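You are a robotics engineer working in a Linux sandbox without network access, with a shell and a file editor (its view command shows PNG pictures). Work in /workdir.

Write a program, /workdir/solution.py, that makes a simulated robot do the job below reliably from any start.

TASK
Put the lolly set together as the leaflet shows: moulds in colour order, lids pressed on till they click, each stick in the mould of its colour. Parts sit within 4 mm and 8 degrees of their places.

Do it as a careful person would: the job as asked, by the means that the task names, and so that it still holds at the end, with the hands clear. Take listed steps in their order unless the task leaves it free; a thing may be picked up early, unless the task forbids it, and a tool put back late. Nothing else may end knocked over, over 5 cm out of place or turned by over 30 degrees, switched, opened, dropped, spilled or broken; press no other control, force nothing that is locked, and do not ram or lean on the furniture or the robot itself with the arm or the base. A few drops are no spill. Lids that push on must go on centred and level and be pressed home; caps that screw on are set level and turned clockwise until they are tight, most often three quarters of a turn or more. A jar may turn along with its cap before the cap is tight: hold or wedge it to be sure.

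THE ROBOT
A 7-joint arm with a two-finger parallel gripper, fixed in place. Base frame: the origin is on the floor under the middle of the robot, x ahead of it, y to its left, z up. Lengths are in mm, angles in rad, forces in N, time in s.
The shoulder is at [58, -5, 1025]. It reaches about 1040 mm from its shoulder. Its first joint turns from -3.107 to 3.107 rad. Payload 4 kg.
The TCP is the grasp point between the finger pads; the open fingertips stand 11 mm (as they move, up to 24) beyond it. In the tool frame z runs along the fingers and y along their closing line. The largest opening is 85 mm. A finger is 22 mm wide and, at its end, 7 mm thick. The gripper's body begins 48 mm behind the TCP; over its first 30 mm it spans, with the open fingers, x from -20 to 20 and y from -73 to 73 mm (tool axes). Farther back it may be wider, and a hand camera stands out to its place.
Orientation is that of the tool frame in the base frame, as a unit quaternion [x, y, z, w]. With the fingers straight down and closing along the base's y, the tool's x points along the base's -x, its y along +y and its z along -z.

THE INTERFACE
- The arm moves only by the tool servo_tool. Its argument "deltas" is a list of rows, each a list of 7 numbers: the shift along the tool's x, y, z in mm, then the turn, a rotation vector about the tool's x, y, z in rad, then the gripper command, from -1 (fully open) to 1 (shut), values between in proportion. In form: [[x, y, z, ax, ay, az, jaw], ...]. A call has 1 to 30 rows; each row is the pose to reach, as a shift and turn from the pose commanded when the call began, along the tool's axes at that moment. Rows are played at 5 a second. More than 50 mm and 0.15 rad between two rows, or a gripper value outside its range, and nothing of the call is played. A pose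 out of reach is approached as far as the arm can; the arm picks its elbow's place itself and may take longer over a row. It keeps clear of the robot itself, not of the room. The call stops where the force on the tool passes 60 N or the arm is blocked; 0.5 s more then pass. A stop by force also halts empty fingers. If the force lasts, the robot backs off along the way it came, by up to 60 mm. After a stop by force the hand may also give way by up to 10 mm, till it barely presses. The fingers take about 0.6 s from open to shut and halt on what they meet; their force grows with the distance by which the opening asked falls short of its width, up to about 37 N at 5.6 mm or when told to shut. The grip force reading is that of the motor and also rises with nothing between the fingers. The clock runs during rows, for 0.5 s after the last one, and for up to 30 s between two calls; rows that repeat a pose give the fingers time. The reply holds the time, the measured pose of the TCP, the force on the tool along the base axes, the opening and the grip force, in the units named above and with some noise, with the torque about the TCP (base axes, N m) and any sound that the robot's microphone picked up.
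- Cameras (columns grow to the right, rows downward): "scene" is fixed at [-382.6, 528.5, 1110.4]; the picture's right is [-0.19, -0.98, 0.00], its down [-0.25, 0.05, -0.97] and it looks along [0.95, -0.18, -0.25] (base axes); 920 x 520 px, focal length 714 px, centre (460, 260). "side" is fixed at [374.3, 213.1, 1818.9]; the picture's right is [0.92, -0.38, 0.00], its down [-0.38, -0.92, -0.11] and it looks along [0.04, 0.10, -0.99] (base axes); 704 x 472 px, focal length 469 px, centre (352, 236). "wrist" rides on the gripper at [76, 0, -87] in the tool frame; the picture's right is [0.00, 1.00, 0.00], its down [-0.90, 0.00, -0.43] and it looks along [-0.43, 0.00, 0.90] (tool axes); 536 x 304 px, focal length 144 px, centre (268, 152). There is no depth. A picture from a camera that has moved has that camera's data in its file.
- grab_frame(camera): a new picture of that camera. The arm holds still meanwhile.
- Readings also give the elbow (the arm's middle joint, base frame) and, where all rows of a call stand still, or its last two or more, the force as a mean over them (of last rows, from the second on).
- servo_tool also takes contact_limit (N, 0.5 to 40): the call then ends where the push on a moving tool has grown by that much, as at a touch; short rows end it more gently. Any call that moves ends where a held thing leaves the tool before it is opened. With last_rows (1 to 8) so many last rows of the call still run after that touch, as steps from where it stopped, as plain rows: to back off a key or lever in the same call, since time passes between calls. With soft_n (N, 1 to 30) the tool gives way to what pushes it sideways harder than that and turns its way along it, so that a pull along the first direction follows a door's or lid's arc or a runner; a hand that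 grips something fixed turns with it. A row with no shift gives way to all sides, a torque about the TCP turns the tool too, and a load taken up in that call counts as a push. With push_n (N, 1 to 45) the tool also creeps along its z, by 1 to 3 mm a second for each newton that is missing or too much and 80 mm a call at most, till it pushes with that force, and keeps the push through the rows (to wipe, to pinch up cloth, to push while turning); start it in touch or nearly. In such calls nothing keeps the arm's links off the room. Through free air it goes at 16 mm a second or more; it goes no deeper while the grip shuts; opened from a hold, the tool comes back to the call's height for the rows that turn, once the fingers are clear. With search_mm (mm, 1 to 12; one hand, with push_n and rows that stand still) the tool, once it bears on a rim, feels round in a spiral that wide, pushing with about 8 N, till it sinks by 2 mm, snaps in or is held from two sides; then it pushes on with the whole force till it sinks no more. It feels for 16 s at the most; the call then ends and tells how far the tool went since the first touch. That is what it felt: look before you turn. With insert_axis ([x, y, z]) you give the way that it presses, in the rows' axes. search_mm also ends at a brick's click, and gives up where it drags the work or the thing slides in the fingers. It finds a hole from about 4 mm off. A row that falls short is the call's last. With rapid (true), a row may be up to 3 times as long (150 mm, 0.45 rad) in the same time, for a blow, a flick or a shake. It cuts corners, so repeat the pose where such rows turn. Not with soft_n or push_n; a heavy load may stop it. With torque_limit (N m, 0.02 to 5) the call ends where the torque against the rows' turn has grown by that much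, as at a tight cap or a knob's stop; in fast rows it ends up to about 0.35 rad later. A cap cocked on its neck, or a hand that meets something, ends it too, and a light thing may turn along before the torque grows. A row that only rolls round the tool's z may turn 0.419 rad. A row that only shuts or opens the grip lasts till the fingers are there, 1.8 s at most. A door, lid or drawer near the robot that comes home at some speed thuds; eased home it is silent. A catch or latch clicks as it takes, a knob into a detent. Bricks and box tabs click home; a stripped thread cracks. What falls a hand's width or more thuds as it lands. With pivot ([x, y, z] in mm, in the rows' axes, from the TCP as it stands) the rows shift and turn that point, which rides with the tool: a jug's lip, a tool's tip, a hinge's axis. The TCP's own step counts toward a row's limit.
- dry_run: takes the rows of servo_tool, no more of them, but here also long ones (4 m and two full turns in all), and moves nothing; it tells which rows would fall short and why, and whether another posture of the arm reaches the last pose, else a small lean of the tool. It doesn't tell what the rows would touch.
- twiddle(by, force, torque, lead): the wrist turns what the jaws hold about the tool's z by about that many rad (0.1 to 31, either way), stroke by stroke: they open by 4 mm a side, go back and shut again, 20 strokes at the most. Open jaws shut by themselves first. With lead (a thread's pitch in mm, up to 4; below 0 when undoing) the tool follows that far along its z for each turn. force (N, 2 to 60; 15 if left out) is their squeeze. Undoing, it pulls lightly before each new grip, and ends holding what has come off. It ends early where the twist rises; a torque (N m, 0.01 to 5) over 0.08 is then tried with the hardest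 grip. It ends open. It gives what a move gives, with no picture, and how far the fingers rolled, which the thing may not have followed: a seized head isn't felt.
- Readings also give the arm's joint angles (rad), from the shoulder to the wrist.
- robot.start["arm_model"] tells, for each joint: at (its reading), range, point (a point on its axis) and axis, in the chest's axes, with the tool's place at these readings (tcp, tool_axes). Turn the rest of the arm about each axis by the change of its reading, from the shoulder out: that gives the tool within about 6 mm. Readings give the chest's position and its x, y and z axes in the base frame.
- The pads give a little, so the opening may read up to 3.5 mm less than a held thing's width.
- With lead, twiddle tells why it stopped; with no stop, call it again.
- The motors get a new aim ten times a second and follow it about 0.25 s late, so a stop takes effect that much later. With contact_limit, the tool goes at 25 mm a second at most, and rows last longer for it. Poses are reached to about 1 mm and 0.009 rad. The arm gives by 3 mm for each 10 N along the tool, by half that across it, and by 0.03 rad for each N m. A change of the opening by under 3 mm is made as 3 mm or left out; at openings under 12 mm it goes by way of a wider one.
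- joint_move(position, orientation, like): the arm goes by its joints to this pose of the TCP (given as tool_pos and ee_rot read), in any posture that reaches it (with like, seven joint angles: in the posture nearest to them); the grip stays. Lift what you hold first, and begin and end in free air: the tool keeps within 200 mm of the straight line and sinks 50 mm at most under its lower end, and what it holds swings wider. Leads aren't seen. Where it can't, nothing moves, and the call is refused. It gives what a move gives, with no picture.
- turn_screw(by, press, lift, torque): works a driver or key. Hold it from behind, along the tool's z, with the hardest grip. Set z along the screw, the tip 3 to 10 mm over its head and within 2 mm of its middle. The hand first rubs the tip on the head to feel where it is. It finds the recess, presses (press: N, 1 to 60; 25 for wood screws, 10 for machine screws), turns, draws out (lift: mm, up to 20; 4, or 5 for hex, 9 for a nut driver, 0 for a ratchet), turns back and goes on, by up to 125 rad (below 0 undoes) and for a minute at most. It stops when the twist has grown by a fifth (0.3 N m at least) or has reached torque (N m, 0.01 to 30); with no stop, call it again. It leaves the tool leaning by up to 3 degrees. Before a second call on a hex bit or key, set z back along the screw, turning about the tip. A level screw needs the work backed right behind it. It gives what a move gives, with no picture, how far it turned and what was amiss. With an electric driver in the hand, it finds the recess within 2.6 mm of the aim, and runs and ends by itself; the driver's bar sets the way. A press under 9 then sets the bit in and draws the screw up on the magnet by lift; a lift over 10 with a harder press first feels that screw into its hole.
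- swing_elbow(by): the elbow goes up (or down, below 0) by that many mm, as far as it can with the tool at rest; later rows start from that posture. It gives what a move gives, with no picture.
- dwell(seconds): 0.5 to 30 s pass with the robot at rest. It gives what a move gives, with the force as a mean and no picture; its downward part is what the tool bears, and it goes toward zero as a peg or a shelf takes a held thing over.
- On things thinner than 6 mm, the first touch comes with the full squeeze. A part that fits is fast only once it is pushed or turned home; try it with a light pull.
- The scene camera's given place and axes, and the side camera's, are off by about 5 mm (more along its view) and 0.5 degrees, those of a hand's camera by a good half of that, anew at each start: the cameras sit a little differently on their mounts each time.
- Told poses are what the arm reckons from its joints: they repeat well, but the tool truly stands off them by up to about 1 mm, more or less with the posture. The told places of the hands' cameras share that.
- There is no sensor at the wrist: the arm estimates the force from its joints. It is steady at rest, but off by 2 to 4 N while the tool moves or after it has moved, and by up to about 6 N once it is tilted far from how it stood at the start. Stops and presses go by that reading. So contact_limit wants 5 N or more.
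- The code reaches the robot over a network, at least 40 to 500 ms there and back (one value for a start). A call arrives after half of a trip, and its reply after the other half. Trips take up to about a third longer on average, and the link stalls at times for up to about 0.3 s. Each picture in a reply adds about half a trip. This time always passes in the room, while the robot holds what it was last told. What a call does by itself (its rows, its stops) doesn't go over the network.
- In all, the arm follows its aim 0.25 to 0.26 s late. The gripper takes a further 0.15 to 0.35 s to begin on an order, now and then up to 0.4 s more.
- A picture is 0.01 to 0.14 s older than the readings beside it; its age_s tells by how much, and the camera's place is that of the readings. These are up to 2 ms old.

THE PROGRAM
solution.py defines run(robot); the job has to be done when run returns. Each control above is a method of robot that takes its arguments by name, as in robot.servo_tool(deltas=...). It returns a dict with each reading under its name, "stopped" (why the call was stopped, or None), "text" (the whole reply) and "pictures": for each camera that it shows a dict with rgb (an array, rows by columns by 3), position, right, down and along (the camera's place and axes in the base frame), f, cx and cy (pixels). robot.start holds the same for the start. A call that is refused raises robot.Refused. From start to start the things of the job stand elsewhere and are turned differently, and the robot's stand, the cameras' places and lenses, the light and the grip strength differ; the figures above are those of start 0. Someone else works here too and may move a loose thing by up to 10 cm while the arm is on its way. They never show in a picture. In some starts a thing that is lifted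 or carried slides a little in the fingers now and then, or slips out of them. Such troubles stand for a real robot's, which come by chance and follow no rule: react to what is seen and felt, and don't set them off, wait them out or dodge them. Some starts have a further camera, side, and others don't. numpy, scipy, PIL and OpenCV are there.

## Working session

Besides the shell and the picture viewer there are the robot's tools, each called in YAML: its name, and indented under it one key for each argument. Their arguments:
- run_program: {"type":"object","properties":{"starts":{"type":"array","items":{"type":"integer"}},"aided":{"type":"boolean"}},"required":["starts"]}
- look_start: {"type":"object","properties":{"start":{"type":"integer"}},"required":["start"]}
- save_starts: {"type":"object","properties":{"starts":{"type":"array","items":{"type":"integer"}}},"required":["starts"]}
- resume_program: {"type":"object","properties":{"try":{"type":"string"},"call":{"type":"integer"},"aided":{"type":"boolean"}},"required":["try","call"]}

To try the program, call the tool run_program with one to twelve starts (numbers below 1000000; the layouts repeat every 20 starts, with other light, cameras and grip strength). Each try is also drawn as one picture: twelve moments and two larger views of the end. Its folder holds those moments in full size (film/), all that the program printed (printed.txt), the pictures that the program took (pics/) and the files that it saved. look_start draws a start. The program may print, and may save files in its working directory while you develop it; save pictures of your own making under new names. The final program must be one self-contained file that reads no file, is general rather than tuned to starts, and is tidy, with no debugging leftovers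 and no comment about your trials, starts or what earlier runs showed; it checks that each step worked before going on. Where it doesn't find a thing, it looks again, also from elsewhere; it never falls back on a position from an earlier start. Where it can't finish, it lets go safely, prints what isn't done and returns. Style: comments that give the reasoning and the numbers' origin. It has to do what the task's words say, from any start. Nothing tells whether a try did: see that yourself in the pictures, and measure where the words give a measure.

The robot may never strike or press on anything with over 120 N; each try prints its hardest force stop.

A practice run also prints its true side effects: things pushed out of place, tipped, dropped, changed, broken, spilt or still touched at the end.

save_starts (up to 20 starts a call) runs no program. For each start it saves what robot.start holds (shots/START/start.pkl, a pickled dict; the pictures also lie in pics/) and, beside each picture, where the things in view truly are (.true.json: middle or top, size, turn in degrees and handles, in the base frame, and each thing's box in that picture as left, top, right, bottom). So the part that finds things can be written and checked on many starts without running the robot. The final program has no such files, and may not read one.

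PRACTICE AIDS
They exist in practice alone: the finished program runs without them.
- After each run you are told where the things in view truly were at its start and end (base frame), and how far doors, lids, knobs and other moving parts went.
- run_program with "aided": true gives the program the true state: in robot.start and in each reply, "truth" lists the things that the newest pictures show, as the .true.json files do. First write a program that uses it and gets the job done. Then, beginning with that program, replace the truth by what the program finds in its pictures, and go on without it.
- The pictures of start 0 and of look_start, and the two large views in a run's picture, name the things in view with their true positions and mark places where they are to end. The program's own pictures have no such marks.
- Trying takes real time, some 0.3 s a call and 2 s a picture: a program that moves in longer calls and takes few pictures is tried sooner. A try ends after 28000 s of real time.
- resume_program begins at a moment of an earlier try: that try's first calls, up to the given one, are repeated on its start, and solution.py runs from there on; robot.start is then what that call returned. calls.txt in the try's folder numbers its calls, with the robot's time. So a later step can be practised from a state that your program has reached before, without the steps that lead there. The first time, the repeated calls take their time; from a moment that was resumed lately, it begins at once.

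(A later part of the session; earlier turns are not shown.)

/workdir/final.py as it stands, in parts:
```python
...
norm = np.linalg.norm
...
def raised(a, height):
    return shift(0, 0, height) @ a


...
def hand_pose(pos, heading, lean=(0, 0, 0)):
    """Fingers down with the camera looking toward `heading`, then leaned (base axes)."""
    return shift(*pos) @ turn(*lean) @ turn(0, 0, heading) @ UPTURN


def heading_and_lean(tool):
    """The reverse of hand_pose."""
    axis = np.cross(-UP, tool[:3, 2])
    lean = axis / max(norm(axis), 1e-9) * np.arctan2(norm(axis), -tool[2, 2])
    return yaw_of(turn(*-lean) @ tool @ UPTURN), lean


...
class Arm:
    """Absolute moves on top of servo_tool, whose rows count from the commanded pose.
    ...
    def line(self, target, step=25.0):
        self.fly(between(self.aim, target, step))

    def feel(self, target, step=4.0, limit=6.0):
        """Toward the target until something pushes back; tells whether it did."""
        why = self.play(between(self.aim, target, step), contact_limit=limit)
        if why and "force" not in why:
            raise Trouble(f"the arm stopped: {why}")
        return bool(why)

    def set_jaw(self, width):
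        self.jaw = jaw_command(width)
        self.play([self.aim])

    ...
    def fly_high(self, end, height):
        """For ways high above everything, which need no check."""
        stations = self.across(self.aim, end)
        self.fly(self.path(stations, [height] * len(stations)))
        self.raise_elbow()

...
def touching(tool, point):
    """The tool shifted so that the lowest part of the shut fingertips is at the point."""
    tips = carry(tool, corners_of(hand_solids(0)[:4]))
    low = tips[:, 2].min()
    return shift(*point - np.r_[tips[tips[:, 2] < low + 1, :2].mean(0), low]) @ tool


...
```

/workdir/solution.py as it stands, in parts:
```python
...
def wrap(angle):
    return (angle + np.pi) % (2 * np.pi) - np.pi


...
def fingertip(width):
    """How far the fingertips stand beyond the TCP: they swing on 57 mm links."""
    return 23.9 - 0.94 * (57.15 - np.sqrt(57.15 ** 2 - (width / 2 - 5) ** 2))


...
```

```bash
cd /workdir; cp final.py final_031.py; cat src/*.py > solution.py; cat >> solution.py <<'E'

def LOG(*a): pass
def run(robot):
    arm=Arm(robot)
    def z(): return [(t['name'],t['centre'][2]) for t in robot.grab_frame(camera='wrist').get('truth') or [] if norm(np.array(t['centre'][:2])-[591,335])<10]
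    arm.set_jaw(0)
    top=np.array([591,335.5,892.5]); tool=touching(hand_pose(top,heading_and_lean(arm.aim)[0]),top)
    arm.fly_high(raised(tool,60),arm.aim[2,3]); arm.line(raised(tool,12),10); print(z())
    arm.feel(raised(tool,-4),2.5,6); start=arm.aim
    for limit in (14,25):
        arm.feel(raised(start,-10-limit),2.5,limit); print(limit,(start-arm.at)[2,3],arm.heard)
        arm.line(raised(start,(arm.at-start)[2,3]+0.5)); arm.line(raised(start,8)); print(z()); arm.line(start,3)
    arm.line(raised(tool,90),15)
E
```

```text
(no output)
```

resume_program:
  try: "031_start310319"
  call: 523
  aided: true

```text
start 310319: the program ran to its end; ended at 1022 s after 16 calls; force stops 0; side effects: none; picture: runs/032_start310319/film.png
truly, at the start (base frame, mm): lolly rack middle [546.0, 308.0, 773.0], turned 30.0 degrees; red lolly mould middle [350.0, 610.0, 793.0], turned 4.0 degrees; red lolly stick middle [714.0, 188.0, 800.0], turned -45.0 degrees; orange lolly mould middle [436.0, 573.0, 793.0], turned 152.0 degrees; orange lolly stick middle [814.0, 88.0, 800.0], turned -45.0 degrees; yellow lolly mould middle [386.0, 349.0, 751.0], turned -5.0 degrees; yellow lolly stick middle [681.0, 221.0, 800.0], turned -45.0 degrees; green lolly mould middle [172.0, 544.0, 793.0], turned -71.0 degrees; green lolly stick middle [782.0, 120.0, 800.0], turned -45.0 degrees; blue lolly mould middle [257.0, 411.0, 793.0], turned -58.0 degrees; blue lolly stick middle [748.0, 155.0, 800.0], turned -45.0 degrees; drip lid middle [577.0, 164.0, 754.0], turned 96.0 degrees; drip lid middle [663.0, -20.0, 755.0], turned 83.0 degrees; drip lid middle [678.0, 132.0, 755.0], turned 0.0 degrees; drip lid middle [718.0, 70.0, 755.0], turned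 43.0 degrees; drip lid middle [858.0, 124.0, 755.0], turned -146.0 degrees
truly, at the end (base frame, mm): lolly rack middle [546.0, 308.0, 773.0], turned 30.0 degrees; red lolly mould middle [456.0, 255.0, 796.0], turned 30.0 degrees; red lolly stick middle [457.0, 256.0, 839.0], turned 30.0 degrees; orange lolly mould middle [500.0, 281.0, 796.0], turned -150.0 degrees; orange lolly stick middle [501.0, 280.0, 839.0], turned 30.0 degrees; yellow lolly mould middle [545.0, 307.0, 796.0], turned -150.0 degrees; yellow lolly stick middle [545.0, 307.0, 839.0], turned 30.0 degrees; green lolly mould middle [591.0, 335.0, 796.0], turned -150.0 degrees; green lolly stick middle [591.0, 336.0, 840.0], turned 30.0 degrees; blue lolly mould middle [636.0, 361.0, 796.0], turned -150.0 degrees; blue lolly stick middle [635.0, 361.0, 839.0], turned 30.0 degrees; drip lid middle [500.0, 281.0, 839.0], turned -150.0 degrees; drip lid middle [456.0, 255.0, 839.0], turned 30.0 degrees; drip lid middle [545.0, 307.0, 839.0], turned 30.0 degrees; drip lid middle [591.0, 335.0, 840.0], turned 30.0 degrees; drip lid middle [636.0, 361.0, 839.0], turned 30.0 degrees
[('green lolly mould', 796.0), ('green lolly stick', 840.0), ('drip lid', 840.0)]
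14 -0.06833759506707793 
[('green lolly mould', 796.0), ('green lolly stick', 840.0), ('drip lid', 840.0)]
25 0.03166240493283112 
[('green lolly mould', 796.0), ('green lolly stick', 840.0), ('drip lid', 840.0)]
```

```bash
cd /workdir; cat src/*.py > solution.py; cat >> solution.py <<'E'

def LOG(*a): pass
def run(robot):
    arm=Arm(robot)
    def z(): return [(t['name'],t['centre'][2],t['tilt']) for t in robot.grab_frame(camera='wrist').get('truth') or [] if norm(np.array(t['centre'][:2])-[591,335])<10]
    arm.set_jaw(72)
    h0=heading_and_lean(arm.aim)[0]; h=np.radians(30); h=h if abs(wrap(h-h0))<np.pi/2 else h+np.pi
    # fingertips 3 mm under the lid's middle, closing along its wide way
    tool=hand_pose(np.array([591,335,839.7-3+fingertip(53)]),h); print(tool.round(2))
    arm.fly_high(raised(tool,80),arm.aim[2,3]); print(z()); print(arm.feel(tool,4,6),arm.at[:3,3])
    arm.set_jaw(44); print(arm.width,z())
    arm.line(raised(tool,12),2); print('lifted',arm.force,arm.heard,z())
    arm.feel(raised(tool,-1.5),2,6); start=arm.aim; arm.set_jaw(72); arm.line(raised(tool,80),15); print(z())
    arm.set_jaw(0)
    top=np.array([591,335.5,892.5]); tool=touching(hand_pose(top,h),top)
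    arm.line(raised(tool,12),10)
    arm.feel(raised(tool,-4),2.5,6); start=arm.aim
    for limit in (40,40):
        arm.feel(raised(start,-10-limit),5,limit); print(limit,(start-arm.at)[2,3],arm.heard)
        arm.line(raised(start,(arm.at-start)[2,3]+0.5)); arm.line(raised(start,8)); print(z()); arm.line(start,3)
    arm.line(raised(tool,90),15)
E
```

```text
(no output)
```

resume_program:
  try: "031_start310319"
  call: 523
  aided: true

```text
start 310319: the program ran to its end; ended at 1039 s after 26 calls; force stops 0; side effects: none; picture: runs/033_start310319/film.png
truly, at the start (base frame, mm): lolly rack middle [546.0, 308.0, 773.0], turned 30.0 degrees; red lolly mould middle [350.0, 610.0, 793.0], turned 4.0 degrees; red lolly stick middle [714.0, 188.0, 800.0], turned -45.0 degrees; orange lolly mould middle [436.0, 573.0, 793.0], turned 152.0 degrees; orange lolly stick middle [814.0, 88.0, 800.0], turned -45.0 degrees; yellow lolly mould middle [386.0, 349.0, 751.0], turned -5.0 degrees; yellow lolly stick middle [681.0, 221.0, 800.0], turned -45.0 degrees; green lolly mould middle [172.0, 544.0, 793.0], turned -71.0 degrees; green lolly stick middle [782.0, 120.0, 800.0], turned -45.0 degrees; blue lolly mould middle [257.0, 411.0, 793.0], turned -58.0 degrees; blue lolly stick middle [748.0, 155.0, 800.0], turned -45.0 degrees; drip lid middle [577.0, 164.0, 754.0], turned 96.0 degrees; drip lid middle [663.0, -20.0, 755.0], turned 83.0 degrees; drip lid middle [678.0, 132.0, 755.0], turned 0.0 degrees; drip lid middle [718.0, 70.0, 755.0], turned 43.0 degrees; drip lid middle [858.0, 124.0, 755.0], turned -146.0 degrees
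truly, at the end (base frame, mm): lolly rack middle [546.0, 308.0, 773.0], turned 30.0 degrees; red lolly mould middle [456.0, 255.0, 796.0], turned 30.0 degrees; red lolly stick middle [457.0, 256.0, 839.0], turned 30.0 degrees; orange lolly mould middle [500.0, 281.0, 796.0], turned -150.0 degrees; orange lolly stick middle [501.0, 280.0, 839.0], turned 30.0 degrees; yellow lolly mould middle [545.0, 308.0, 796.0], turned -150.0 degrees; yellow lolly stick middle [545.0, 307.0, 839.0], turned 30.0 degrees; green lolly mould middle [591.0, 334.0, 796.0], turned -150.0 degrees; green lolly stick middle [592.0, 334.0, 840.0], turned 30.0 degrees; blue lolly mould middle [636.0, 361.0, 796.0], turned -150.0 degrees; blue lolly stick middle [635.0, 361.0, 839.0], turned 30.0 degrees; drip lid middle [500.0, 281.0, 839.0], turned -150.0 degrees; drip lid middle [456.0, 255.0, 839.0], turned 30.0 degrees; drip lid middle [545.0, 308.0, 839.0], turned 30.0 degrees; drip lid middle [591.0, 334.0, 840.0], turned 30.0 degrees; drip lid middle [636.0, 361.0, 839.0], turned 30.0 degrees
[[ 8.7000e-01  5.0000e-01 -0.0000e+00  5.9100e+02]
 [ 5.0000e-01 -8.7000e-01 -0.0000e+00  3.3500e+02]
 [-0.0000e+00  0.0000e+00 -1.0000e+00  8.5665e+02]
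 [ 0.0000e+00  0.0000e+00  0.0000e+00  1.0000e+00]]
[('green lolly mould', 796.0, 0), ('green lolly stick', 840.0, 0), ('drip lid', 840.0, 0)]
False [591.4 334.6 856.3]
52.9 [('green lolly mould', 796.0, 0), ('green lolly stick', 840.0, 0), ('drip lid', 840.0, 0)]
lifted [-0.2 -1.  -0.7]  [('green lolly mould', 808.0, 0), ('green lolly stick', 852.0, 0), ('drip lid', 852.0, 0)]
[('green lolly mould', 796.0, 0), ('green lolly stick', 840.0, 0), ('drip lid', 840.0, 0)]
40 -0.3254804522099448 
[('green lolly mould', 796.0, 0), ('green lolly stick', 840.0, 0), ('drip lid', 840.0, 0)]
40 -0.12548045220989934 
[('green lolly mould', 796.0, 0), ('green lolly stick', 840.0, 0), ('drip lid', 840.0, 0)]
```

```bash
cd /workdir; cp final_031.py solution.py; cmp solution.py runs/031_start310013/solution.py && echo same
```

```text
same
```

run_program:
  starts: [420001,420103,420205,420307,420409,420511,420612,420715,420816,420918,421013,421104]

```text
start 420001: the program ran to its end; ended at 723 s after 431 calls; force stops 0; side effects: none; picture: runs/034_start420001/film.png
truly, at the start (base frame, mm): lolly rack middle [498.0, 232.0, 773.0], turned -149.0 degrees; red lolly mould middle [210.0, 449.0, 793.0], turned 22.0 degrees; red lolly stick middle [714.0, 117.0, 800.0], turned -45.0 degrees; orange lolly mould middle [421.0, 511.0, 793.0], turned 128.0 degrees; orange lolly stick middle [814.0, 17.0, 800.0], turned -45.0 degrees; yellow lolly mould middle [300.0, 329.0, 793.0], turned -103.0 degrees; yellow lolly stick middle [681.0, 150.0, 800.0], turned -45.0 degrees; green lolly mould middle [301.0, 580.0, 793.0], turned -8.0 degrees; green lolly stick middle [782.0, 49.0, 800.0], turned -45.0 degrees; blue lolly mould middle [337.0, 510.0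, 793.0], turned 133.0 degrees; blue lolly stick middle [748.0, 84.0, 800.0], turned -45.0 degrees; drip lid middle [735.0, 172.0, 755.0], turned -14.0 degrees; drip lid middle [771.0, -3.0, 755.0], turned -125.0 degrees; drip lid middle [668.0, 78.0, 755.0], turned 99.0 degrees; drip lid middle [681.0, -132.0, 753.0], turned 91.0 degrees; drip lid middle [630.0, -79.0, 754.0], turned -151.0 degrees
truly, at the end (base frame, mm): lolly rack middle [498.0, 232.0, 773.0], turned -149.0 degrees; red lolly mould middle [588.0, 283.0, 796.0], turned 31.0 degrees; red lolly stick middle [588.0, 283.0, 839.0], turned -149.0 degrees; orange lolly mould middle [544.0, 258.0, 796.0], turned 30.0 degrees; orange lolly stick middle [544.0, 258.0, 839.0], turned -149.0 degrees; yellow lolly mould middle [498.0, 231.0, 796.0], turned -149.0 degrees; yellow lolly stick middle [498.0, 231.0, 839.0], turned -149.0 degrees; green lolly mould middle [454.0, 205.0, 796.0], turned 31.0 degrees; green lolly stick middle [454.0, 205.0, 839.0], turned -150.0 degrees; blue lolly mould middle [409.0, 179.0, 796.0], turned 31.0 degrees; blue lolly stick middle [409.0, 179.0, 839.0], turned 30.0 degrees; drip lid middle [409.0, 179.0, 839.0], turned -150.0 degrees; drip lid middle [498.0, 231.0, 839.0], turned -149.0 degrees; drip lid middle [454.0, 205.0, 839.0], turned 30.0 degrees; drip lid middle [588.0, 283.0, 839.0], turned -149.0 degrees; drip lid middle [544.0, 258.0, 839.0], turned -149.0 degrees
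Looking again: the arm stopped on its way: stopped in row 14: the held thing left the tool; the commanded pose is now the measured one.
The blue stick has slipped out of the fingers.
The lolly set is put together.

start 420103: the program ran to its end; ended at 1022 s after 470 calls; force stops 0; side effects: none; picture: runs/034_start420103/film.png
truly, at the start (base frame, mm): lolly rack middle [435.0, 313.0, 773.0], turned 45.0 degrees; red lolly mould middle [150.0, 658.0, 785.0], turned 135.0 degrees; red lolly stick middle [647.0, 202.0, 800.0], turned -51.0 degrees; orange lolly mould middle [94.0, 534.0, 793.0], turned 118.0 degrees; orange lolly stick middle [735.0, 92.0, 800.0], turned -51.0 degrees; yellow lolly mould middle [227.0, 377.0, 793.0], turned -125.0 degrees; yellow lolly stick middle [618.0, 239.0, 800.0], turned -51.0 degrees; green lolly mould middle [267.0, 626.0, 793.0], turned -99.0 degrees; green lolly stick middle [707.0, 127.0, 800.0], turned -51.0 degrees; blue lolly mould middle [139.0, 467.0, 793.0], turned 170.0 degrees; blue lolly stick middle [677.0, 165.0, 800.0], turned -51.0 degrees; drip lid middle [484.0, 132.0, 755.0], turned 36.0 degrees; drip lid middle [636.0, 151.0, 755.0], turned -140.0 degrees; drip lid middle [579.0, 126.0, 755.0], turned -125.0 degrees; drip lid middle [562.0, 9.0, 755.0], turned 56.0 degrees; drip lid middle [703.0, 46.0, 755.0], turned 50.0 degrees
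truly, at the end (base frame, mm): lolly rack middle [435.0, 313.0, 773.0], turned 45.0 degrees; red lolly mould middle [362.0, 238.0, 796.0], turned 45.0 degrees; red lolly stick middle [362.0, 239.0, 839.0], turned -134.0 degrees; orange lolly mould middle [399.0, 276.0, 796.0], turned 45.0 degrees; orange lolly stick middle [400.0, 277.0, 839.0], turned -135.0 degrees; yellow lolly mould middle [436.0, 313.0, 796.0], turned -135.0 degrees; yellow lolly stick middle [435.0, 314.0, 839.0], turned -135.0 degrees; green lolly mould middle [472.0, 350.0, 796.0], turned -135.0 degrees; green lolly stick middle [472.0, 351.0, 839.0], turned -135.0 degrees; blue lolly mould middle [508.0, 386.0, 796.0], turned 45.0 degrees; blue lolly stick middle [507.0, 386.0, 839.0], turned -135.0 degrees; drip lid middle [362.0, 238.0, 839.0], turned 46.0 degrees; drip lid middle [508.0, 386.0, 839.0], turned -135.0 degrees; drip lid middle [436.0, 313.0, 839.0], turned 45.0 degrees; drip lid middle [399.0, 276.0, 839.0], turned 45.0 degrees; drip lid middle [472.0, 350.0, 839.0], turned 45.0 degrees
Looking again: the arm stopped on its way: stopped in row 27: the held thing left the tool; the commanded pose is now the measured one.
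The red stick has slipped out of the fingers.
Looking again: the red stick can't be seen where it was pushed.
The lolly set is put together.

start 420205: the program ran to its end; ended at 555 s after 346 calls; force stops 0; side effects: none; picture: runs/034_start420205/film.png
truly, at the start (base frame, mm): lolly rack middle [430.0, 418.0, 773.0], turned 92.0 degrees; red lolly mould middle [316.0, 666.0, 793.0], turned 39.0 degrees; red lolly stick middle [654.0, 271.0, 800.0], turned -47.0 degrees; orange lolly mould middle [202.0, 706.0, 793.0], turned -148.0 degrees; orange lolly stick middle [750.0, 168.0, 800.0], turned -47.0 degrees; yellow lolly mould middle [238.0, 481.0, 793.0], turned 48.0 degrees; yellow lolly stick middle [622.0, 305.0, 800.0], turned -47.0 degrees; green lolly mould middle [96.0, 578.0, 793.0], turned 119.0 degrees; green lolly stick middle [719.0, 201.0, 800.0], turned -47.0 degrees; blue lolly mould middle [55.0, 622.0, 793.0], turned 154.0 degrees; blue lolly stick middle [686.0, 237.0, 800.0], turned -47.0 degrees; drip lid middle [577.0, 279.0, 755.0], turned -93.0 degrees; drip lid middle [574.0, 195.0, 755.0], turned -47.0 degrees; drip lid middle [523.0, 135.0, 755.0], turned -109.0 degrees; drip lid middle [617.0, 11.0, 752.0], turned -32.0 degrees; drip lid middle [617.0, 139.0, 755.0], turned 38.0 degrees
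truly, at the end (base frame, mm): lolly rack middle [430.0, 418.0, 773.0], turned 92.0 degrees; red lolly mould middle [434.0, 313.0, 796.0], turned 92.0 degrees; red lolly stick middle [434.0, 313.0, 839.0], turned -88.0 degrees; orange lolly mould middle [432.0, 366.0, 796.0], turned -88.0 degrees; orange lolly stick middle [432.0, 366.0, 839.0], turned -89.0 degrees; yellow lolly mould middle [431.0, 418.0, 796.0], turned 92.0 degrees; yellow lolly stick middle [430.0, 419.0, 839.0], turned -88.0 degrees; green lolly mould middle [429.0, 468.0, 796.0], turned 92.0 degrees; green lolly stick middle [429.0, 470.0, 839.0], turned -89.0 degrees; blue lolly mould middle [427.0, 522.0, 796.0], turned 92.0 degrees; blue lolly stick middle [427.0, 523.0, 839.0], turned -88.0 degrees; drip lid middle [427.0, 522.0, 839.0], turned -88.0 degrees; drip lid middle [432.0, 366.0, 839.0], turned 92.0 degrees; drip lid middle [434.0, 313.0, 839.0], turned -88.0 degrees; drip lid middle [429.0, 470.0, 839.0], turned 92.0 degrees; drip lid middle [431.0, 418.0, 839.0], turned 92.0 degrees
The lolly set is put together.

start 420307: the program ran to its end; ended at 668 s after 373 calls; force stops 0; side effects: none; picture: runs/034_start420307/film.png
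truly, at the start (base frame, mm): lolly rack middle [419.0, 389.0, 773.0], turned 6.0 degrees; red lolly mould middle [243.0, 665.0, 793.0], turned -117.0 degrees; red lolly stick middle [616.0, 228.0, 800.0], turned -42.0 degrees; orange lolly mould middle [128.0, 500.0, 793.0], turned 61.0 degrees; orange lolly stick middle [721.0, 133.0, 800.0], turned -42.0 degrees; yellow lolly mould middle [412.0, 531.0, 751.0], turned -38.0 degrees; yellow lolly stick middle [581.0, 259.0, 800.0], turned -42.0 degrees; green lolly mould middle [316.0, 595.0, 793.0], turned 37.0 degrees; green lolly stick middle [687.0, 164.0, 800.0], turned -42.0 degrees; blue lolly mould middle [221.0, 601.0, 793.0], turned -164.0 degrees; blue lolly stick middle [651.0, 196.0, 800.0], turned -42.0 degrees; drip lid middle [525.0, 213.0, 755.0], turned 54.0 degrees; drip lid middle [648.0, 82.0, 755.0], turned -99.0 degrees; drip lid middle [510.0, 83.0, 755.0], turned 4.0 degrees; drip lid middle [565.0, 12.0, 755.0], turned -86.0 degrees; drip lid middle [638.0, -1.0, 755.0], turned 126.0 degrees
truly, at the end (base frame, mm): lolly rack middle [419.0, 389.0, 773.0], turned 6.0 degrees; red lolly mould middle [316.0, 378.0, 796.0], turned -173.0 degrees; red lolly stick middle [316.0, 379.0, 839.0], turned 7.0 degrees; orange lolly mould middle [367.0, 384.0, 796.0], turned 6.0 degrees; orange lolly stick middle [367.0, 384.0, 839.0], turned 5.0 degrees; yellow lolly mould middle [418.0, 390.0, 796.0], turned 6.0 degrees; yellow lolly stick middle [419.0, 390.0, 839.0], turned 6.0 degrees; green lolly mould middle [471.0, 394.0, 796.0], turned 6.0 degrees; green lolly stick middle [470.0, 393.0, 839.0], turned 6.0 degrees; blue lolly mould middle [523.0, 399.0, 796.0], turned -174.0 degrees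; blue lolly stick middle [523.0, 399.0, 839.0], turned 6.0 degrees; drip lid middle [523.0, 399.0, 839.0], turned -174.0 degrees; drip lid middle [471.0, 394.0, 839.0], turned 6.0 degrees; drip lid middle [316.0, 378.0, 839.0], turned 7.0 degrees; drip lid middle [418.0, 390.0, 839.0], turned 6.0 degrees; drip lid middle [367.0, 384.0, 839.0], turned -174.0 degrees
The lolly set is put together.

start 420409: the program ran to its end; ended at 548 s after 349 calls; force stops 0; side effects: none; picture: runs/034_start420409/film.png
truly, at the start (base frame, mm): lolly rack middle [600.0, 239.0, 773.0], turned 6.0 degrees; red lolly mould middle [259.0, 370.0, 793.0], turned -60.0 degrees; red lolly stick middle [751.0, 85.0, 800.0], turned -45.0 degrees; orange lolly mould middle [178.0, 444.0, 793.0], turned 95.0 degrees; orange lolly stick middle [850.0, -14.0, 800.0], turned -45.0 degrees; yellow lolly mould middle [428.0, 395.0, 793.0], turned 153.0 degrees; yellow lolly stick middle [717.0, 118.0, 800.0], turned -45.0 degrees; green lolly mould middle [460.0, 459.0, 793.0], turned -117.0 degrees; green lolly stick middle [818.0, 18.0, 800.0], turned -45.0 degrees; blue lolly mould middle [294.0, 312.0, 793.0], turned -174.0 degrees; blue lolly stick middle [784.0, 52.0, 800.0], turned -45.0 degrees; drip lid middle [606.0, 38.0, 755.0], turned -45.0 degrees; drip lid middle [757.0, -147.0, 755.0], turned -173.0 degrees; drip lid middle [734.0, 26.0, 755.0], turned 172.0 degrees; drip lid middle [785.0, -49.0, 755.0], turned 145.0 degrees; drip lid middle [664.0, -118.0, 753.0], turned 87.0 degrees
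truly, at the end (base frame, mm): lolly rack middle [600.0, 239.0, 773.0], turned 6.0 degrees; red lolly mould middle [498.0, 228.0, 796.0], turned -174.0 degrees; red lolly stick middle [498.0, 228.0, 839.0], turned 6.0 degrees; orange lolly mould middle [548.0, 234.0, 796.0], turned 6.0 degrees; orange lolly stick middle [548.0, 233.0, 839.0], turned -174.0 degrees; yellow lolly mould middle [600.0, 239.0, 796.0], turned -174.0 degrees; yellow lolly stick middle [600.0, 240.0, 839.0], turned 5.0 degrees; green lolly mould middle [653.0, 245.0, 796.0], turned -174.0 degrees; green lolly stick middle [652.0, 245.0, 839.0], turned 6.0 degrees; blue lolly mould middle [703.0, 249.0, 796.0], turned -174.0 degrees; blue lolly stick middle [703.0, 249.0, 839.0], turned 6.0 degrees; drip lid middle [498.0, 228.0, 839.0], turned 6.0 degrees; drip lid middle [600.0, 239.0, 839.0], turned -174.0 degrees; drip lid middle [703.0, 249.0, 839.0], turned -174.0 degrees; drip lid middle [653.0, 245.0, 839.0], turned 6.0 degrees; drip lid middle [548.0, 234.0, 839.0], turned -174.0 degrees
The lolly set is put together.

start 420511: the program ran to its end; ended at 547 s after 344 calls; force stops 0; side effects: none; picture: runs/034_start420511/film.png
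truly, at the start (base frame, mm): lolly rack middle [388.0, 317.0, 773.0], turned 180.0 degrees; red lolly mould middle [134.0, 645.0, 785.0], turned 138.0 degrees; red lolly stick middle [638.0, 194.0, 800.0], turned -51.0 degrees; orange lolly mould middle [149.0, 491.0, 793.0], turned -51.0 degrees; orange lolly stick middle [727.0, 85.0, 800.0], turned -51.0 degrees; yellow lolly mould middle [366.0, 531.0, 793.0], turned 171.0 degrees; yellow lolly stick middle [608.0, 231.0, 800.0], turned -51.0 degrees; green lolly mould middle [325.0, 583.0, 793.0], turned 120.0 degrees; green lolly stick middle [698.0, 120.0, 800.0], turned -51.0 degrees; blue lolly mould middle [184.0, 431.0, 793.0], turned 10.0 degrees; blue lolly stick middle [667.0, 158.0, 800.0], turned -51.0 degrees; drip lid middle [523.0, 160.0, 755.0], turned -51.0 degrees; drip lid middle [633.0, 83.0, 755.0], turned -19.0 degrees; drip lid middle [574.0, 21.0, 755.0], turned -172.0 degrees; drip lid middle [515.0, 62.0, 755.0], turned -57.0 degrees; drip lid middle [658.0, -20.0, 753.0], turned -34.0 degrees
truly, at the end (base frame, mm): lolly rack middle [388.0, 317.0, 773.0], turned 180.0 degrees; red lolly mould middle [493.0, 316.0, 796.0], turned 0.0 degrees; red lolly stick middle [492.0, 315.0, 839.0], turned 0.0 degrees; orange lolly mould middle [440.0, 317.0, 796.0], turned 179.0 degrees; orange lolly stick middle [439.0, 317.0, 839.0], turned -1.0 degrees; yellow lolly mould middle [389.0, 318.0, 796.0], turned 180.0 degrees; yellow lolly stick middle [389.0, 318.0, 840.0], turned 0.0 degrees; green lolly mould middle [336.0, 316.0, 796.0], turned 0.0 degrees; green lolly stick middle [336.0, 317.0, 839.0], turned 0.0 degrees; blue lolly mould middle [284.0, 317.0, 796.0], turned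 0.0 degrees; blue lolly stick middle [284.0, 317.0, 839.0], turned 0.0 degrees; drip lid middle [389.0, 318.0, 840.0], turned 0.0 degrees; drip lid middle [284.0, 317.0, 839.0], turned 180.0 degrees; drip lid middle [493.0, 316.0, 839.0], turned 180.0 degrees; drip lid middle [440.0, 317.0, 839.0], turned -1.0 degrees; drip lid middle [336.0, 316.0, 839.0], turned 0.0 degrees
The lolly set is put together.

start 420612: the program ran to its end; ended at 895 s after 511 calls; force stops 0; side effects: none; picture: runs/034_start420612/film.png
truly, at the start (base frame, mm): lolly rack middle [326.0, 408.0, 773.0], turned 50.0 degrees; red lolly mould middle [164.0, 508.0, 793.0], turned 43.0 degrees; red lolly stick middle [577.0, 259.0, 800.0], turned -47.0 degrees; orange lolly mould middle [96.0, 552.0, 793.0], turned 14.0 degrees; orange lolly stick middle [673.0, 156.0, 800.0], turned -47.0 degrees; yellow lolly mould middle [280.0, 583.0, 793.0], turned 147.0 degrees; yellow lolly stick middle [545.0, 293.0, 800.0], turned -47.0 degrees; green lolly mould middle [125.0, 739.0, 793.0], turned -110.0 degrees; green lolly stick middle [642.0, 189.0, 800.0], turned -47.0 degrees; blue lolly mould middle [210.0, 682.0, 793.0], turned 28.0 degrees; blue lolly stick middle [609.0, 225.0, 800.0], turned -47.0 degrees; drip lid middle [429.0, 234.0, 754.0], turned -102.0 degrees; drip lid middle [719.0, 177.0, 755.0], turned -164.0 degrees; drip lid middle [469.0, 112.0, 755.0], turned 130.0 degrees; drip lid middle [528.0, 33.0, 755.0], turned -33.0 degrees; drip lid middle [560.0, 105.0, 755.0], turned -145.0 degrees
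truly, at the end (base frame, mm): lolly rack middle [326.0, 408.0, 773.0], turned 50.0 degrees; red lolly mould middle [260.0, 329.0, 796.0], turned 50.0 degrees; red lolly stick middle [259.0, 330.0, 839.0], turned 50.0 degrees; orange lolly mould middle [293.0, 368.0, 796.0], turned 50.0 degrees; orange lolly stick middle [294.0, 368.0, 839.0], turned 50.0 degrees; yellow lolly mould middle [327.0, 409.0, 796.0], turned 50.0 degrees; yellow lolly stick middle [327.0, 408.0, 839.0], turned 49.0 degrees; green lolly mould middle [360.0, 447.0, 796.0], turned -130.0 degrees; green lolly stick middle [360.0, 447.0, 839.0], turned 50.0 degrees; blue lolly mould middle [394.0, 488.0, 796.0], turned 50.0 degrees; blue lolly stick middle [394.0, 487.0, 839.0], turned 50.0 degrees; drip lid middle [293.0, 368.0, 839.0], turned -130.0 degrees; drip lid middle [394.0, 488.0, 839.0], turned -130.0 degrees; drip lid middle [260.0, 329.0, 839.0], turned -130.0 degrees; drip lid middle [360.0, 447.0, 839.0], turned -130.0 degrees; drip lid middle [326.0, 409.0, 839.0], turned -130.0 degrees
Looking again: the lid lies the other way up.
Looking again: the lid lies the other way up.
The lolly set is put together.

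start 420715: the program ran to its end; ended at 655 s after 399 calls; force stops 0; side effects: none; picture: runs/034_start420715/film.png
truly, at the start (base frame, mm): lolly rack middle [491.0, 386.0, 773.0], turned -124.0 degrees; red lolly mould middle [338.0, 636.0, 793.0], turned 54.0 degrees; red lolly stick middle [726.0, 280.0, 800.0], turned -51.0 degrees; orange lolly mould middle [123.0, 631.0, 785.0], turned -63.0 degrees; orange lolly stick middle [814.0, 170.0, 800.0], turned -51.0 degrees; yellow lolly mould middle [427.0, 566.0, 793.0], turned -35.0 degrees; yellow lolly stick middle [697.0, 317.0, 800.0], turned -51.0 degrees; green lolly mould middle [258.0, 478.0, 793.0], turned 71.0 degrees; green lolly stick middle [786.0, 206.0, 800.0], turned -51.0 degrees; blue lolly mould middle [187.0, 566.0, 793.0], turned -24.0 degrees; blue lolly stick middle [755.0, 244.0, 800.0], turned -51.0 degrees; drip lid middle [615.0, 264.0, 755.0], turned -69.0 degrees; drip lid middle [611.0, 108.0, 754.0], turned -44.0 degrees; drip lid middle [703.0, 38.0, 755.0], turned -176.0 degrees; drip lid middle [699.0, 138.0, 755.0], turned -51.0 degrees; drip lid middle [755.0, 87.0, 755.0], turned -80.0 degrees
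truly, at the end (base frame, mm): lolly rack middle [491.0, 386.0, 773.0], turned -124.0 degrees; red lolly mould middle [550.0, 472.0, 796.0], turned 56.0 degrees; red lolly stick middle [550.0, 473.0, 839.0], turned -124.0 degrees; orange lolly mould middle [519.0, 428.0, 796.0], turned -124.0 degrees; orange lolly stick middle [520.0, 429.0, 839.0], turned -124.0 degrees; yellow lolly mould middle [492.0, 386.0, 796.0], turned -124.0 degrees; yellow lolly stick middle [492.0, 386.0, 839.0], turned -124.0 degrees; green lolly mould middle [461.0, 342.0, 796.0], turned 56.0 degrees; green lolly stick middle [461.0, 342.0, 839.0], turned -124.0 degrees; blue lolly mould middle [432.0, 299.0, 796.0], turned -124.0 degrees; blue lolly stick middle [433.0, 299.0, 839.0], turned -124.0 degrees; drip lid middle [520.0, 429.0, 839.0], turned -124.0 degrees; drip lid middle [432.0, 299.0, 839.0], turned 56.0 degrees; drip lid middle [492.0, 386.0, 839.0], turned -124.0 degrees; drip lid middle [550.0, 472.0, 839.0], turned 56.0 degrees; drip lid middle [461.0, 342.0, 839.0], turned 56.0 degrees
Looking again: the arm stopped on its way: stopped in row 17: the held thing left the tool; the commanded pose is now the measured one.
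The lid has slipped out of the fingers.
The lolly set is put together.

start 420816: the program ran to its end; ended at 666 s after 402 calls; force stops 0; side effects: none; picture: runs/034_start420816/film.png
truly, at the start (base frame, mm): lolly rack middle [507.0, 284.0, 773.0], turned -174.0 degrees; red lolly mould middle [350.0, 540.0, 793.0], turned 161.0 degrees; red lolly stick middle [714.0, 117.0, 800.0], turned -45.0 degrees; orange lolly mould middle [395.0, 483.0, 793.0], turned -141.0 degrees; orange lolly stick middle [814.0, 17.0, 800.0], turned -45.0 degrees; yellow lolly mould middle [509.0, 424.0, 751.0], turned 153.0 degrees; yellow lolly stick middle [681.0, 150.0, 800.0], turned -45.0 degrees; green lolly mould middle [235.0, 372.0, 793.0], turned 67.0 degrees; green lolly stick middle [782.0, 49.0, 800.0], turned -45.0 degrees; blue lolly mould middle [152.0, 472.0, 793.0], turned -8.0 degrees; blue lolly stick middle [748.0, 84.0, 800.0], turned -45.0 degrees; drip lid middle [569.0, 97.0, 752.0], turned -41.0 degrees; drip lid middle [649.0, 11.0, 755.0], turned -82.0 degrees; drip lid middle [575.0, -22.0, 755.0], turned 80.0 degrees; drip lid middle [775.0, -41.0, 755.0], turned 165.0 degrees; drip lid middle [670.0, -121.0, 754.0], turned -112.0 degrees
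truly, at the end (base frame, mm): lolly rack middle [507.0, 284.0, 773.0], turned -174.0 degrees; red lolly mould middle [609.0, 297.0, 796.0], turned -174.0 degrees; red lolly stick middle [610.0, 298.0, 839.0], turned 7.0 degrees; orange lolly mould middle [558.0, 290.0, 796.0], turned -174.0 degrees; orange lolly stick middle [559.0, 290.0, 839.0], turned 6.0 degrees; yellow lolly mould middle [508.0, 285.0, 796.0], turned -173.0 degrees; yellow lolly stick middle [508.0, 285.0, 839.0], turned 7.0 degrees; green lolly mould middle [456.0, 279.0, 796.0], turned 7.0 degrees; green lolly stick middle [456.0, 279.0, 839.0], turned 7.0 degrees; blue lolly mould middle [404.0, 272.0, 796.0], turned 7.0 degrees; blue lolly stick middle [405.0, 273.0, 839.0], turned 7.0 degrees; drip lid middle [558.0, 290.0, 839.0], turned 6.0 degrees; drip lid middle [508.0, 285.0, 839.0], turned 7.0 degrees; drip lid middle [456.0, 279.0, 839.0], turned 7.0 degrees; drip lid middle [404.0, 272.0, 839.0], turned -173.0 degrees; drip lid middle [610.0, 297.0, 839.0], turned 7.0 degrees
Looking again: the arm stopped on its way: stopped in row 12: the held thing left the tool; the commanded pose is now the measured one.
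The lid has slipped out of the fingers.
The lolly set is put together.

start 420918: the program ran to its end; ended at 876 s after 511 calls; force stops 0; side effects: none; picture: runs/034_start420918/film.png
truly, at the start (base frame, mm): lolly rack middle [478.0, 231.0, 773.0], turned -80.0 degrees; red lolly mould middle [133.0, 505.0, 785.0], turned 139.0 degrees; red lolly stick middle [679.0, 91.0, 800.0], turned -44.0 degrees; orange lolly mould middle [143.0, 389.0, 793.0], turned -166.0 degrees; orange lolly stick middle [780.0, -8.0, 800.0], turned -44.0 degrees; yellow lolly mould middle [410.0, 418.0, 793.0], turned 111.0 degrees; yellow lolly stick middle [646.0, 124.0, 800.0], turned -44.0 degrees; green lolly mould middle [249.0, 349.0, 793.0], turned 172.0 degrees; green lolly stick middle [747.0, 24.0, 800.0], turned -44.0 degrees; blue lolly mould middle [320.0, 474.0, 793.0], turned 91.0 degrees; blue lolly stick middle [713.0, 58.0, 800.0], turned -44.0 degrees; drip lid middle [485.0, -7.0, 753.0], turned -109.0 degrees; drip lid middle [603.0, 12.0, 755.0], turned -44.0 degrees; drip lid middle [586.0, -82.0, 755.0], turned -10.0 degrees; drip lid middle [705.0, -17.0, 755.0], turned -148.0 degrees; drip lid middle [694.0, -134.0, 755.0], turned 2.0 degrees
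truly, at the end (base frame, mm): lolly rack middle [477.0, 231.0, 773.0], turned -80.0 degrees; red lolly mould middle [458.0, 334.0, 796.0], turned 101.0 degrees; red lolly stick middle [459.0, 334.0, 839.0], turned -80.0 degrees; orange lolly mould middle [468.0, 282.0, 796.0], turned -80.0 degrees; orange lolly stick middle [468.0, 282.0, 839.0], turned -81.0 degrees; yellow lolly mould middle [477.0, 230.0, 796.0], turned -80.0 degrees; yellow lolly stick middle [477.0, 230.0, 839.0], turned -79.0 degrees; green lolly mould middle [486.0, 179.0, 796.0], turned -80.0 degrees; green lolly stick middle [486.0, 179.0, 839.0], turned -81.0 degrees; blue lolly mould middle [494.0, 129.0, 796.0], turned 100.0 degrees; blue lolly stick middle [495.0, 130.0, 839.0], turned -80.0 degrees; drip lid middle [494.0, 129.0, 839.0], turned -80.0 degrees; drip lid middle [477.0, 230.0, 839.0], turned 100.0 degrees; drip lid middle [458.0, 334.0, 839.0], turned -80.0 degrees; drip lid middle [486.0, 179.0, 839.0], turned -81.0 degrees; drip lid middle [468.0, 282.0, 839.0], turned 100.0 degrees
Looking again: the arm stopped on its way: stopped in row 20: the held thing left the tool; the commanded pose is now the measured one.
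The yellow mould has slipped out of the fingers.
Looking again: the arm stopped on its way: stopped in row 1: the held thing left the tool; the commanded pose is now the measured one.
The yellow mould has slipped out of the fingers.
The lolly set is put together.

start 421013: the program ran to its end; ended at 1131 s after 587 calls; force stops 0; side effects: none; picture: runs/034_start421013/film.png
truly, at the start (base frame, mm): lolly rack middle [429.0, 499.0, 773.0], turned 50.0 degrees; red lolly mould middle [243.0, 497.0, 793.0], turned 124.0 degrees; red lolly stick middle [679.0, 294.0, 800.0], turned -45.0 degrees; orange lolly mould middle [134.0, 668.0, 793.0], turned 26.0 degrees; orange lolly stick middle [779.0, 194.0, 800.0], turned -45.0 degrees; yellow lolly mould middle [369.0, 610.0, 793.0], turned -38.0 degrees; yellow lolly stick middle [646.0, 327.0, 800.0], turned -45.0 degrees; green lolly mould middle [279.0, 750.0, 793.0], turned -112.0 degrees; green lolly stick middle [747.0, 226.0, 800.0], turned -45.0 degrees; blue lolly mould middle [318.0, 660.0, 793.0], turned -53.0 degrees; blue lolly stick middle [712.0, 261.0, 800.0], turned -45.0 degrees; drip lid middle [516.0, 234.0, 755.0], turned 155.0 degrees; drip lid middle [633.0, 203.0, 755.0], turned -55.0 degrees; drip lid middle [822.0, 175.0, 751.0], turned -47.0 degrees; drip lid middle [554.0, 168.0, 755.0], turned -104.0 degrees; drip lid middle [664.0, 38.0, 752.0], turned -61.0 degrees
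truly, at the end (base frame, mm): lolly rack middle [429.0, 499.0, 773.0], turned 50.0 degrees; red lolly mould middle [362.0, 418.0, 796.0], turned 50.0 degrees; red lolly stick middle [362.0, 420.0, 839.0], turned 50.0 degrees; orange lolly mould middle [396.0, 458.0, 796.0], turned 50.0 degrees; orange lolly stick middle [396.0, 459.0, 839.0], turned -129.0 degrees; yellow lolly mould middle [429.0, 498.0, 796.0], turned -130.0 degrees; yellow lolly stick middle [430.0, 498.0, 839.0], turned 50.0 degrees; green lolly mould middle [463.0, 538.0, 796.0], turned -130.0 degrees; green lolly stick middle [463.0, 538.0, 839.0], turned 50.0 degrees; blue lolly mould middle [496.0, 578.0, 796.0], turned -130.0 degrees; blue lolly stick middle [496.0, 578.0, 839.0], turned 51.0 degrees; drip lid middle [396.0, 459.0, 839.0], turned -130.0 degrees; drip lid middle [429.0, 498.0, 839.0], turned 50.0 degrees; drip lid middle [496.0, 578.0, 839.0], turned 50.0 degrees; drip lid middle [363.0, 419.0, 839.0], turned -130.0 degrees; drip lid middle [463.0, 538.0, 839.0], turned -129.0 degrees
Looking again: the arm stopped on its way: stopped in row 6: the held thing left the tool; the commanded pose is now the measured one.
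The orange mould has slipped out of the fingers.
Looking again: the orange mould does not sit as it should.
Looking again: the arm stopped on its way: stopped in row 13: the held thing left the tool; the commanded pose is now the measured one.
The orange stick has slipped out of the fingers.
Looking again: the yellow stick has been moved.
The lolly set is put together.

start 421104: the program ran to its end; ended at 741 s after 400 calls; force stops 0; side effects: none; picture: runs/034_start421104/film.png
truly, at the start (base frame, mm): lolly rack middle [562.0, 245.0, 773.0], turned 44.0 degrees; red lolly mould middle [238.0, 368.0, 793.0], turned 174.0 degrees; red lolly stick middle [742.0, 78.0, 800.0], turned -42.0 degrees; orange lolly mould middle [177.0, 426.0, 793.0], turned 44.0 degrees; orange lolly stick middle [847.0, -16.0, 800.0], turned -42.0 degrees; yellow lolly mould middle [335.0, 286.0, 793.0], turned 51.0 degrees; yellow lolly stick middle [707.0, 109.0, 800.0], turned -42.0 degrees; green lolly mould middle [443.0, 442.0, 793.0], turned -35.0 degrees; green lolly stick middle [814.0, 14.0, 800.0], turned -42.0 degrees; blue lolly mould middle [305.0, 512.0, 793.0], turned -23.0 degrees; blue lolly stick middle [777.0, 47.0, 800.0], turned -42.0 degrees; drip lid middle [645.0, 72.0, 755.0], turned 49.0 degrees; drip lid middle [719.0, 36.0, 755.0], turned -130.0 degrees; drip lid middle [708.0, -98.0, 755.0], turned -115.0 degrees; drip lid middle [685.0, -150.0, 751.0], turned -128.0 degrees; drip lid middle [866.0, 30.0, 755.0], turned 47.0 degrees
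truly, at the end (base frame, mm): lolly rack middle [562.0, 245.0, 773.0], turned 44.0 degrees; red lolly mould middle [487.0, 172.0, 796.0], turned -136.0 degrees; red lolly stick middle [488.0, 172.0, 839.0], turned -136.0 degrees; orange lolly mould middle [524.0, 208.0, 796.0], turned 44.0 degrees; orange lolly stick middle [524.0, 209.0, 839.0], turned 45.0 degrees; yellow lolly mould middle [562.0, 245.0, 796.0], turned 44.0 degrees; yellow lolly stick middle [563.0, 245.0, 839.0], turned -135.0 degrees; green lolly mould middle [599.0, 280.0, 796.0], turned 44.0 degrees; green lolly stick middle [600.0, 281.0, 839.0], turned -136.0 degrees; blue lolly mould middle [638.0, 318.0, 796.0], turned 44.0 degrees; blue lolly stick middle [637.0, 318.0, 839.0], turned -136.0 degrees; drip lid middle [562.0, 245.0, 839.0], turned -136.0 degrees; drip lid middle [600.0, 281.0, 839.0], turned -136.0 degrees; drip lid middle [487.0, 172.0, 839.0], turned -136.0 degrees; drip lid middle [525.0, 209.0, 839.0], turned -136.0 degrees; drip lid middle [637.0, 318.0, 839.0], turned 44.0 degrees
Looking again: the arm stopped: stopped in row 10: the held thing left the tool; the commanded pose is now the measured one.
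The orange mould has slipped out of the fingers.
The lolly set is put together.
```

```bash
cd /workdir && cmp solution.py final_031.py && echo same && wc -l solution.py && python -c "import ast;ast.parse(open('solution.py').read());print('parses')" && grep -nE "open\(|truth|np\.load|pickle|imwrite|imread|LOG" solution.py | head; ls runs | tail -25
```

```text
same
2410 solution.py
parses
030_start928
031_start310013
031_start310104
031_start310208
031_start310319
031_start310400
031_start310506
031_start310614
031_start310710
031_start310817
031_start310902
032_start310319
033_start310319
034_start420001
034_start420103
034_start420205
034_start420307
034_start420409
034_start420511
034_start420612
034_start420715
034_start420816
034_start420918
034_start421013
034_start421104
```

View /workdir/runs/034_start421013/film.png

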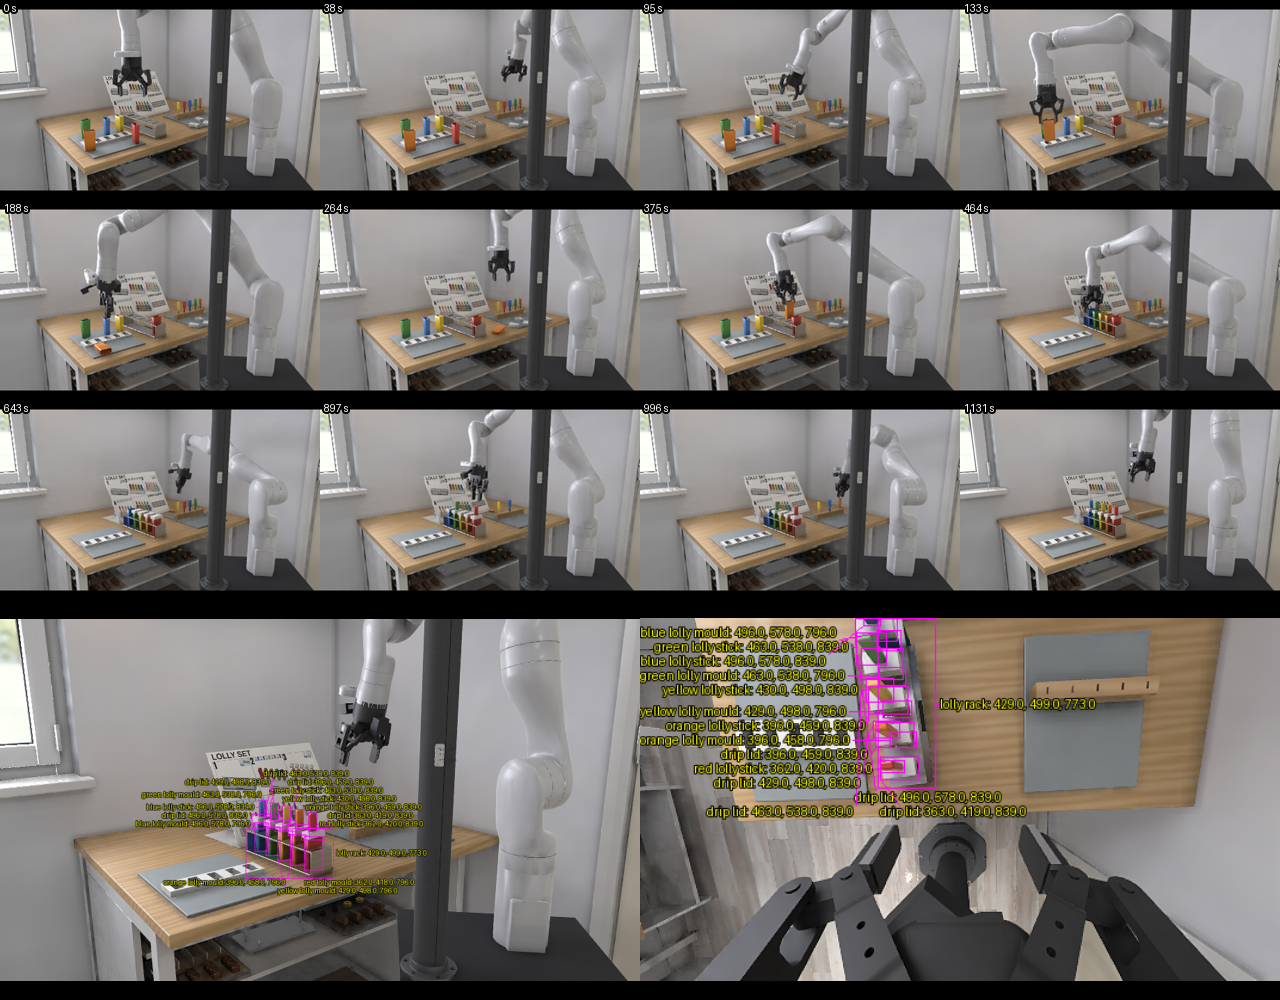

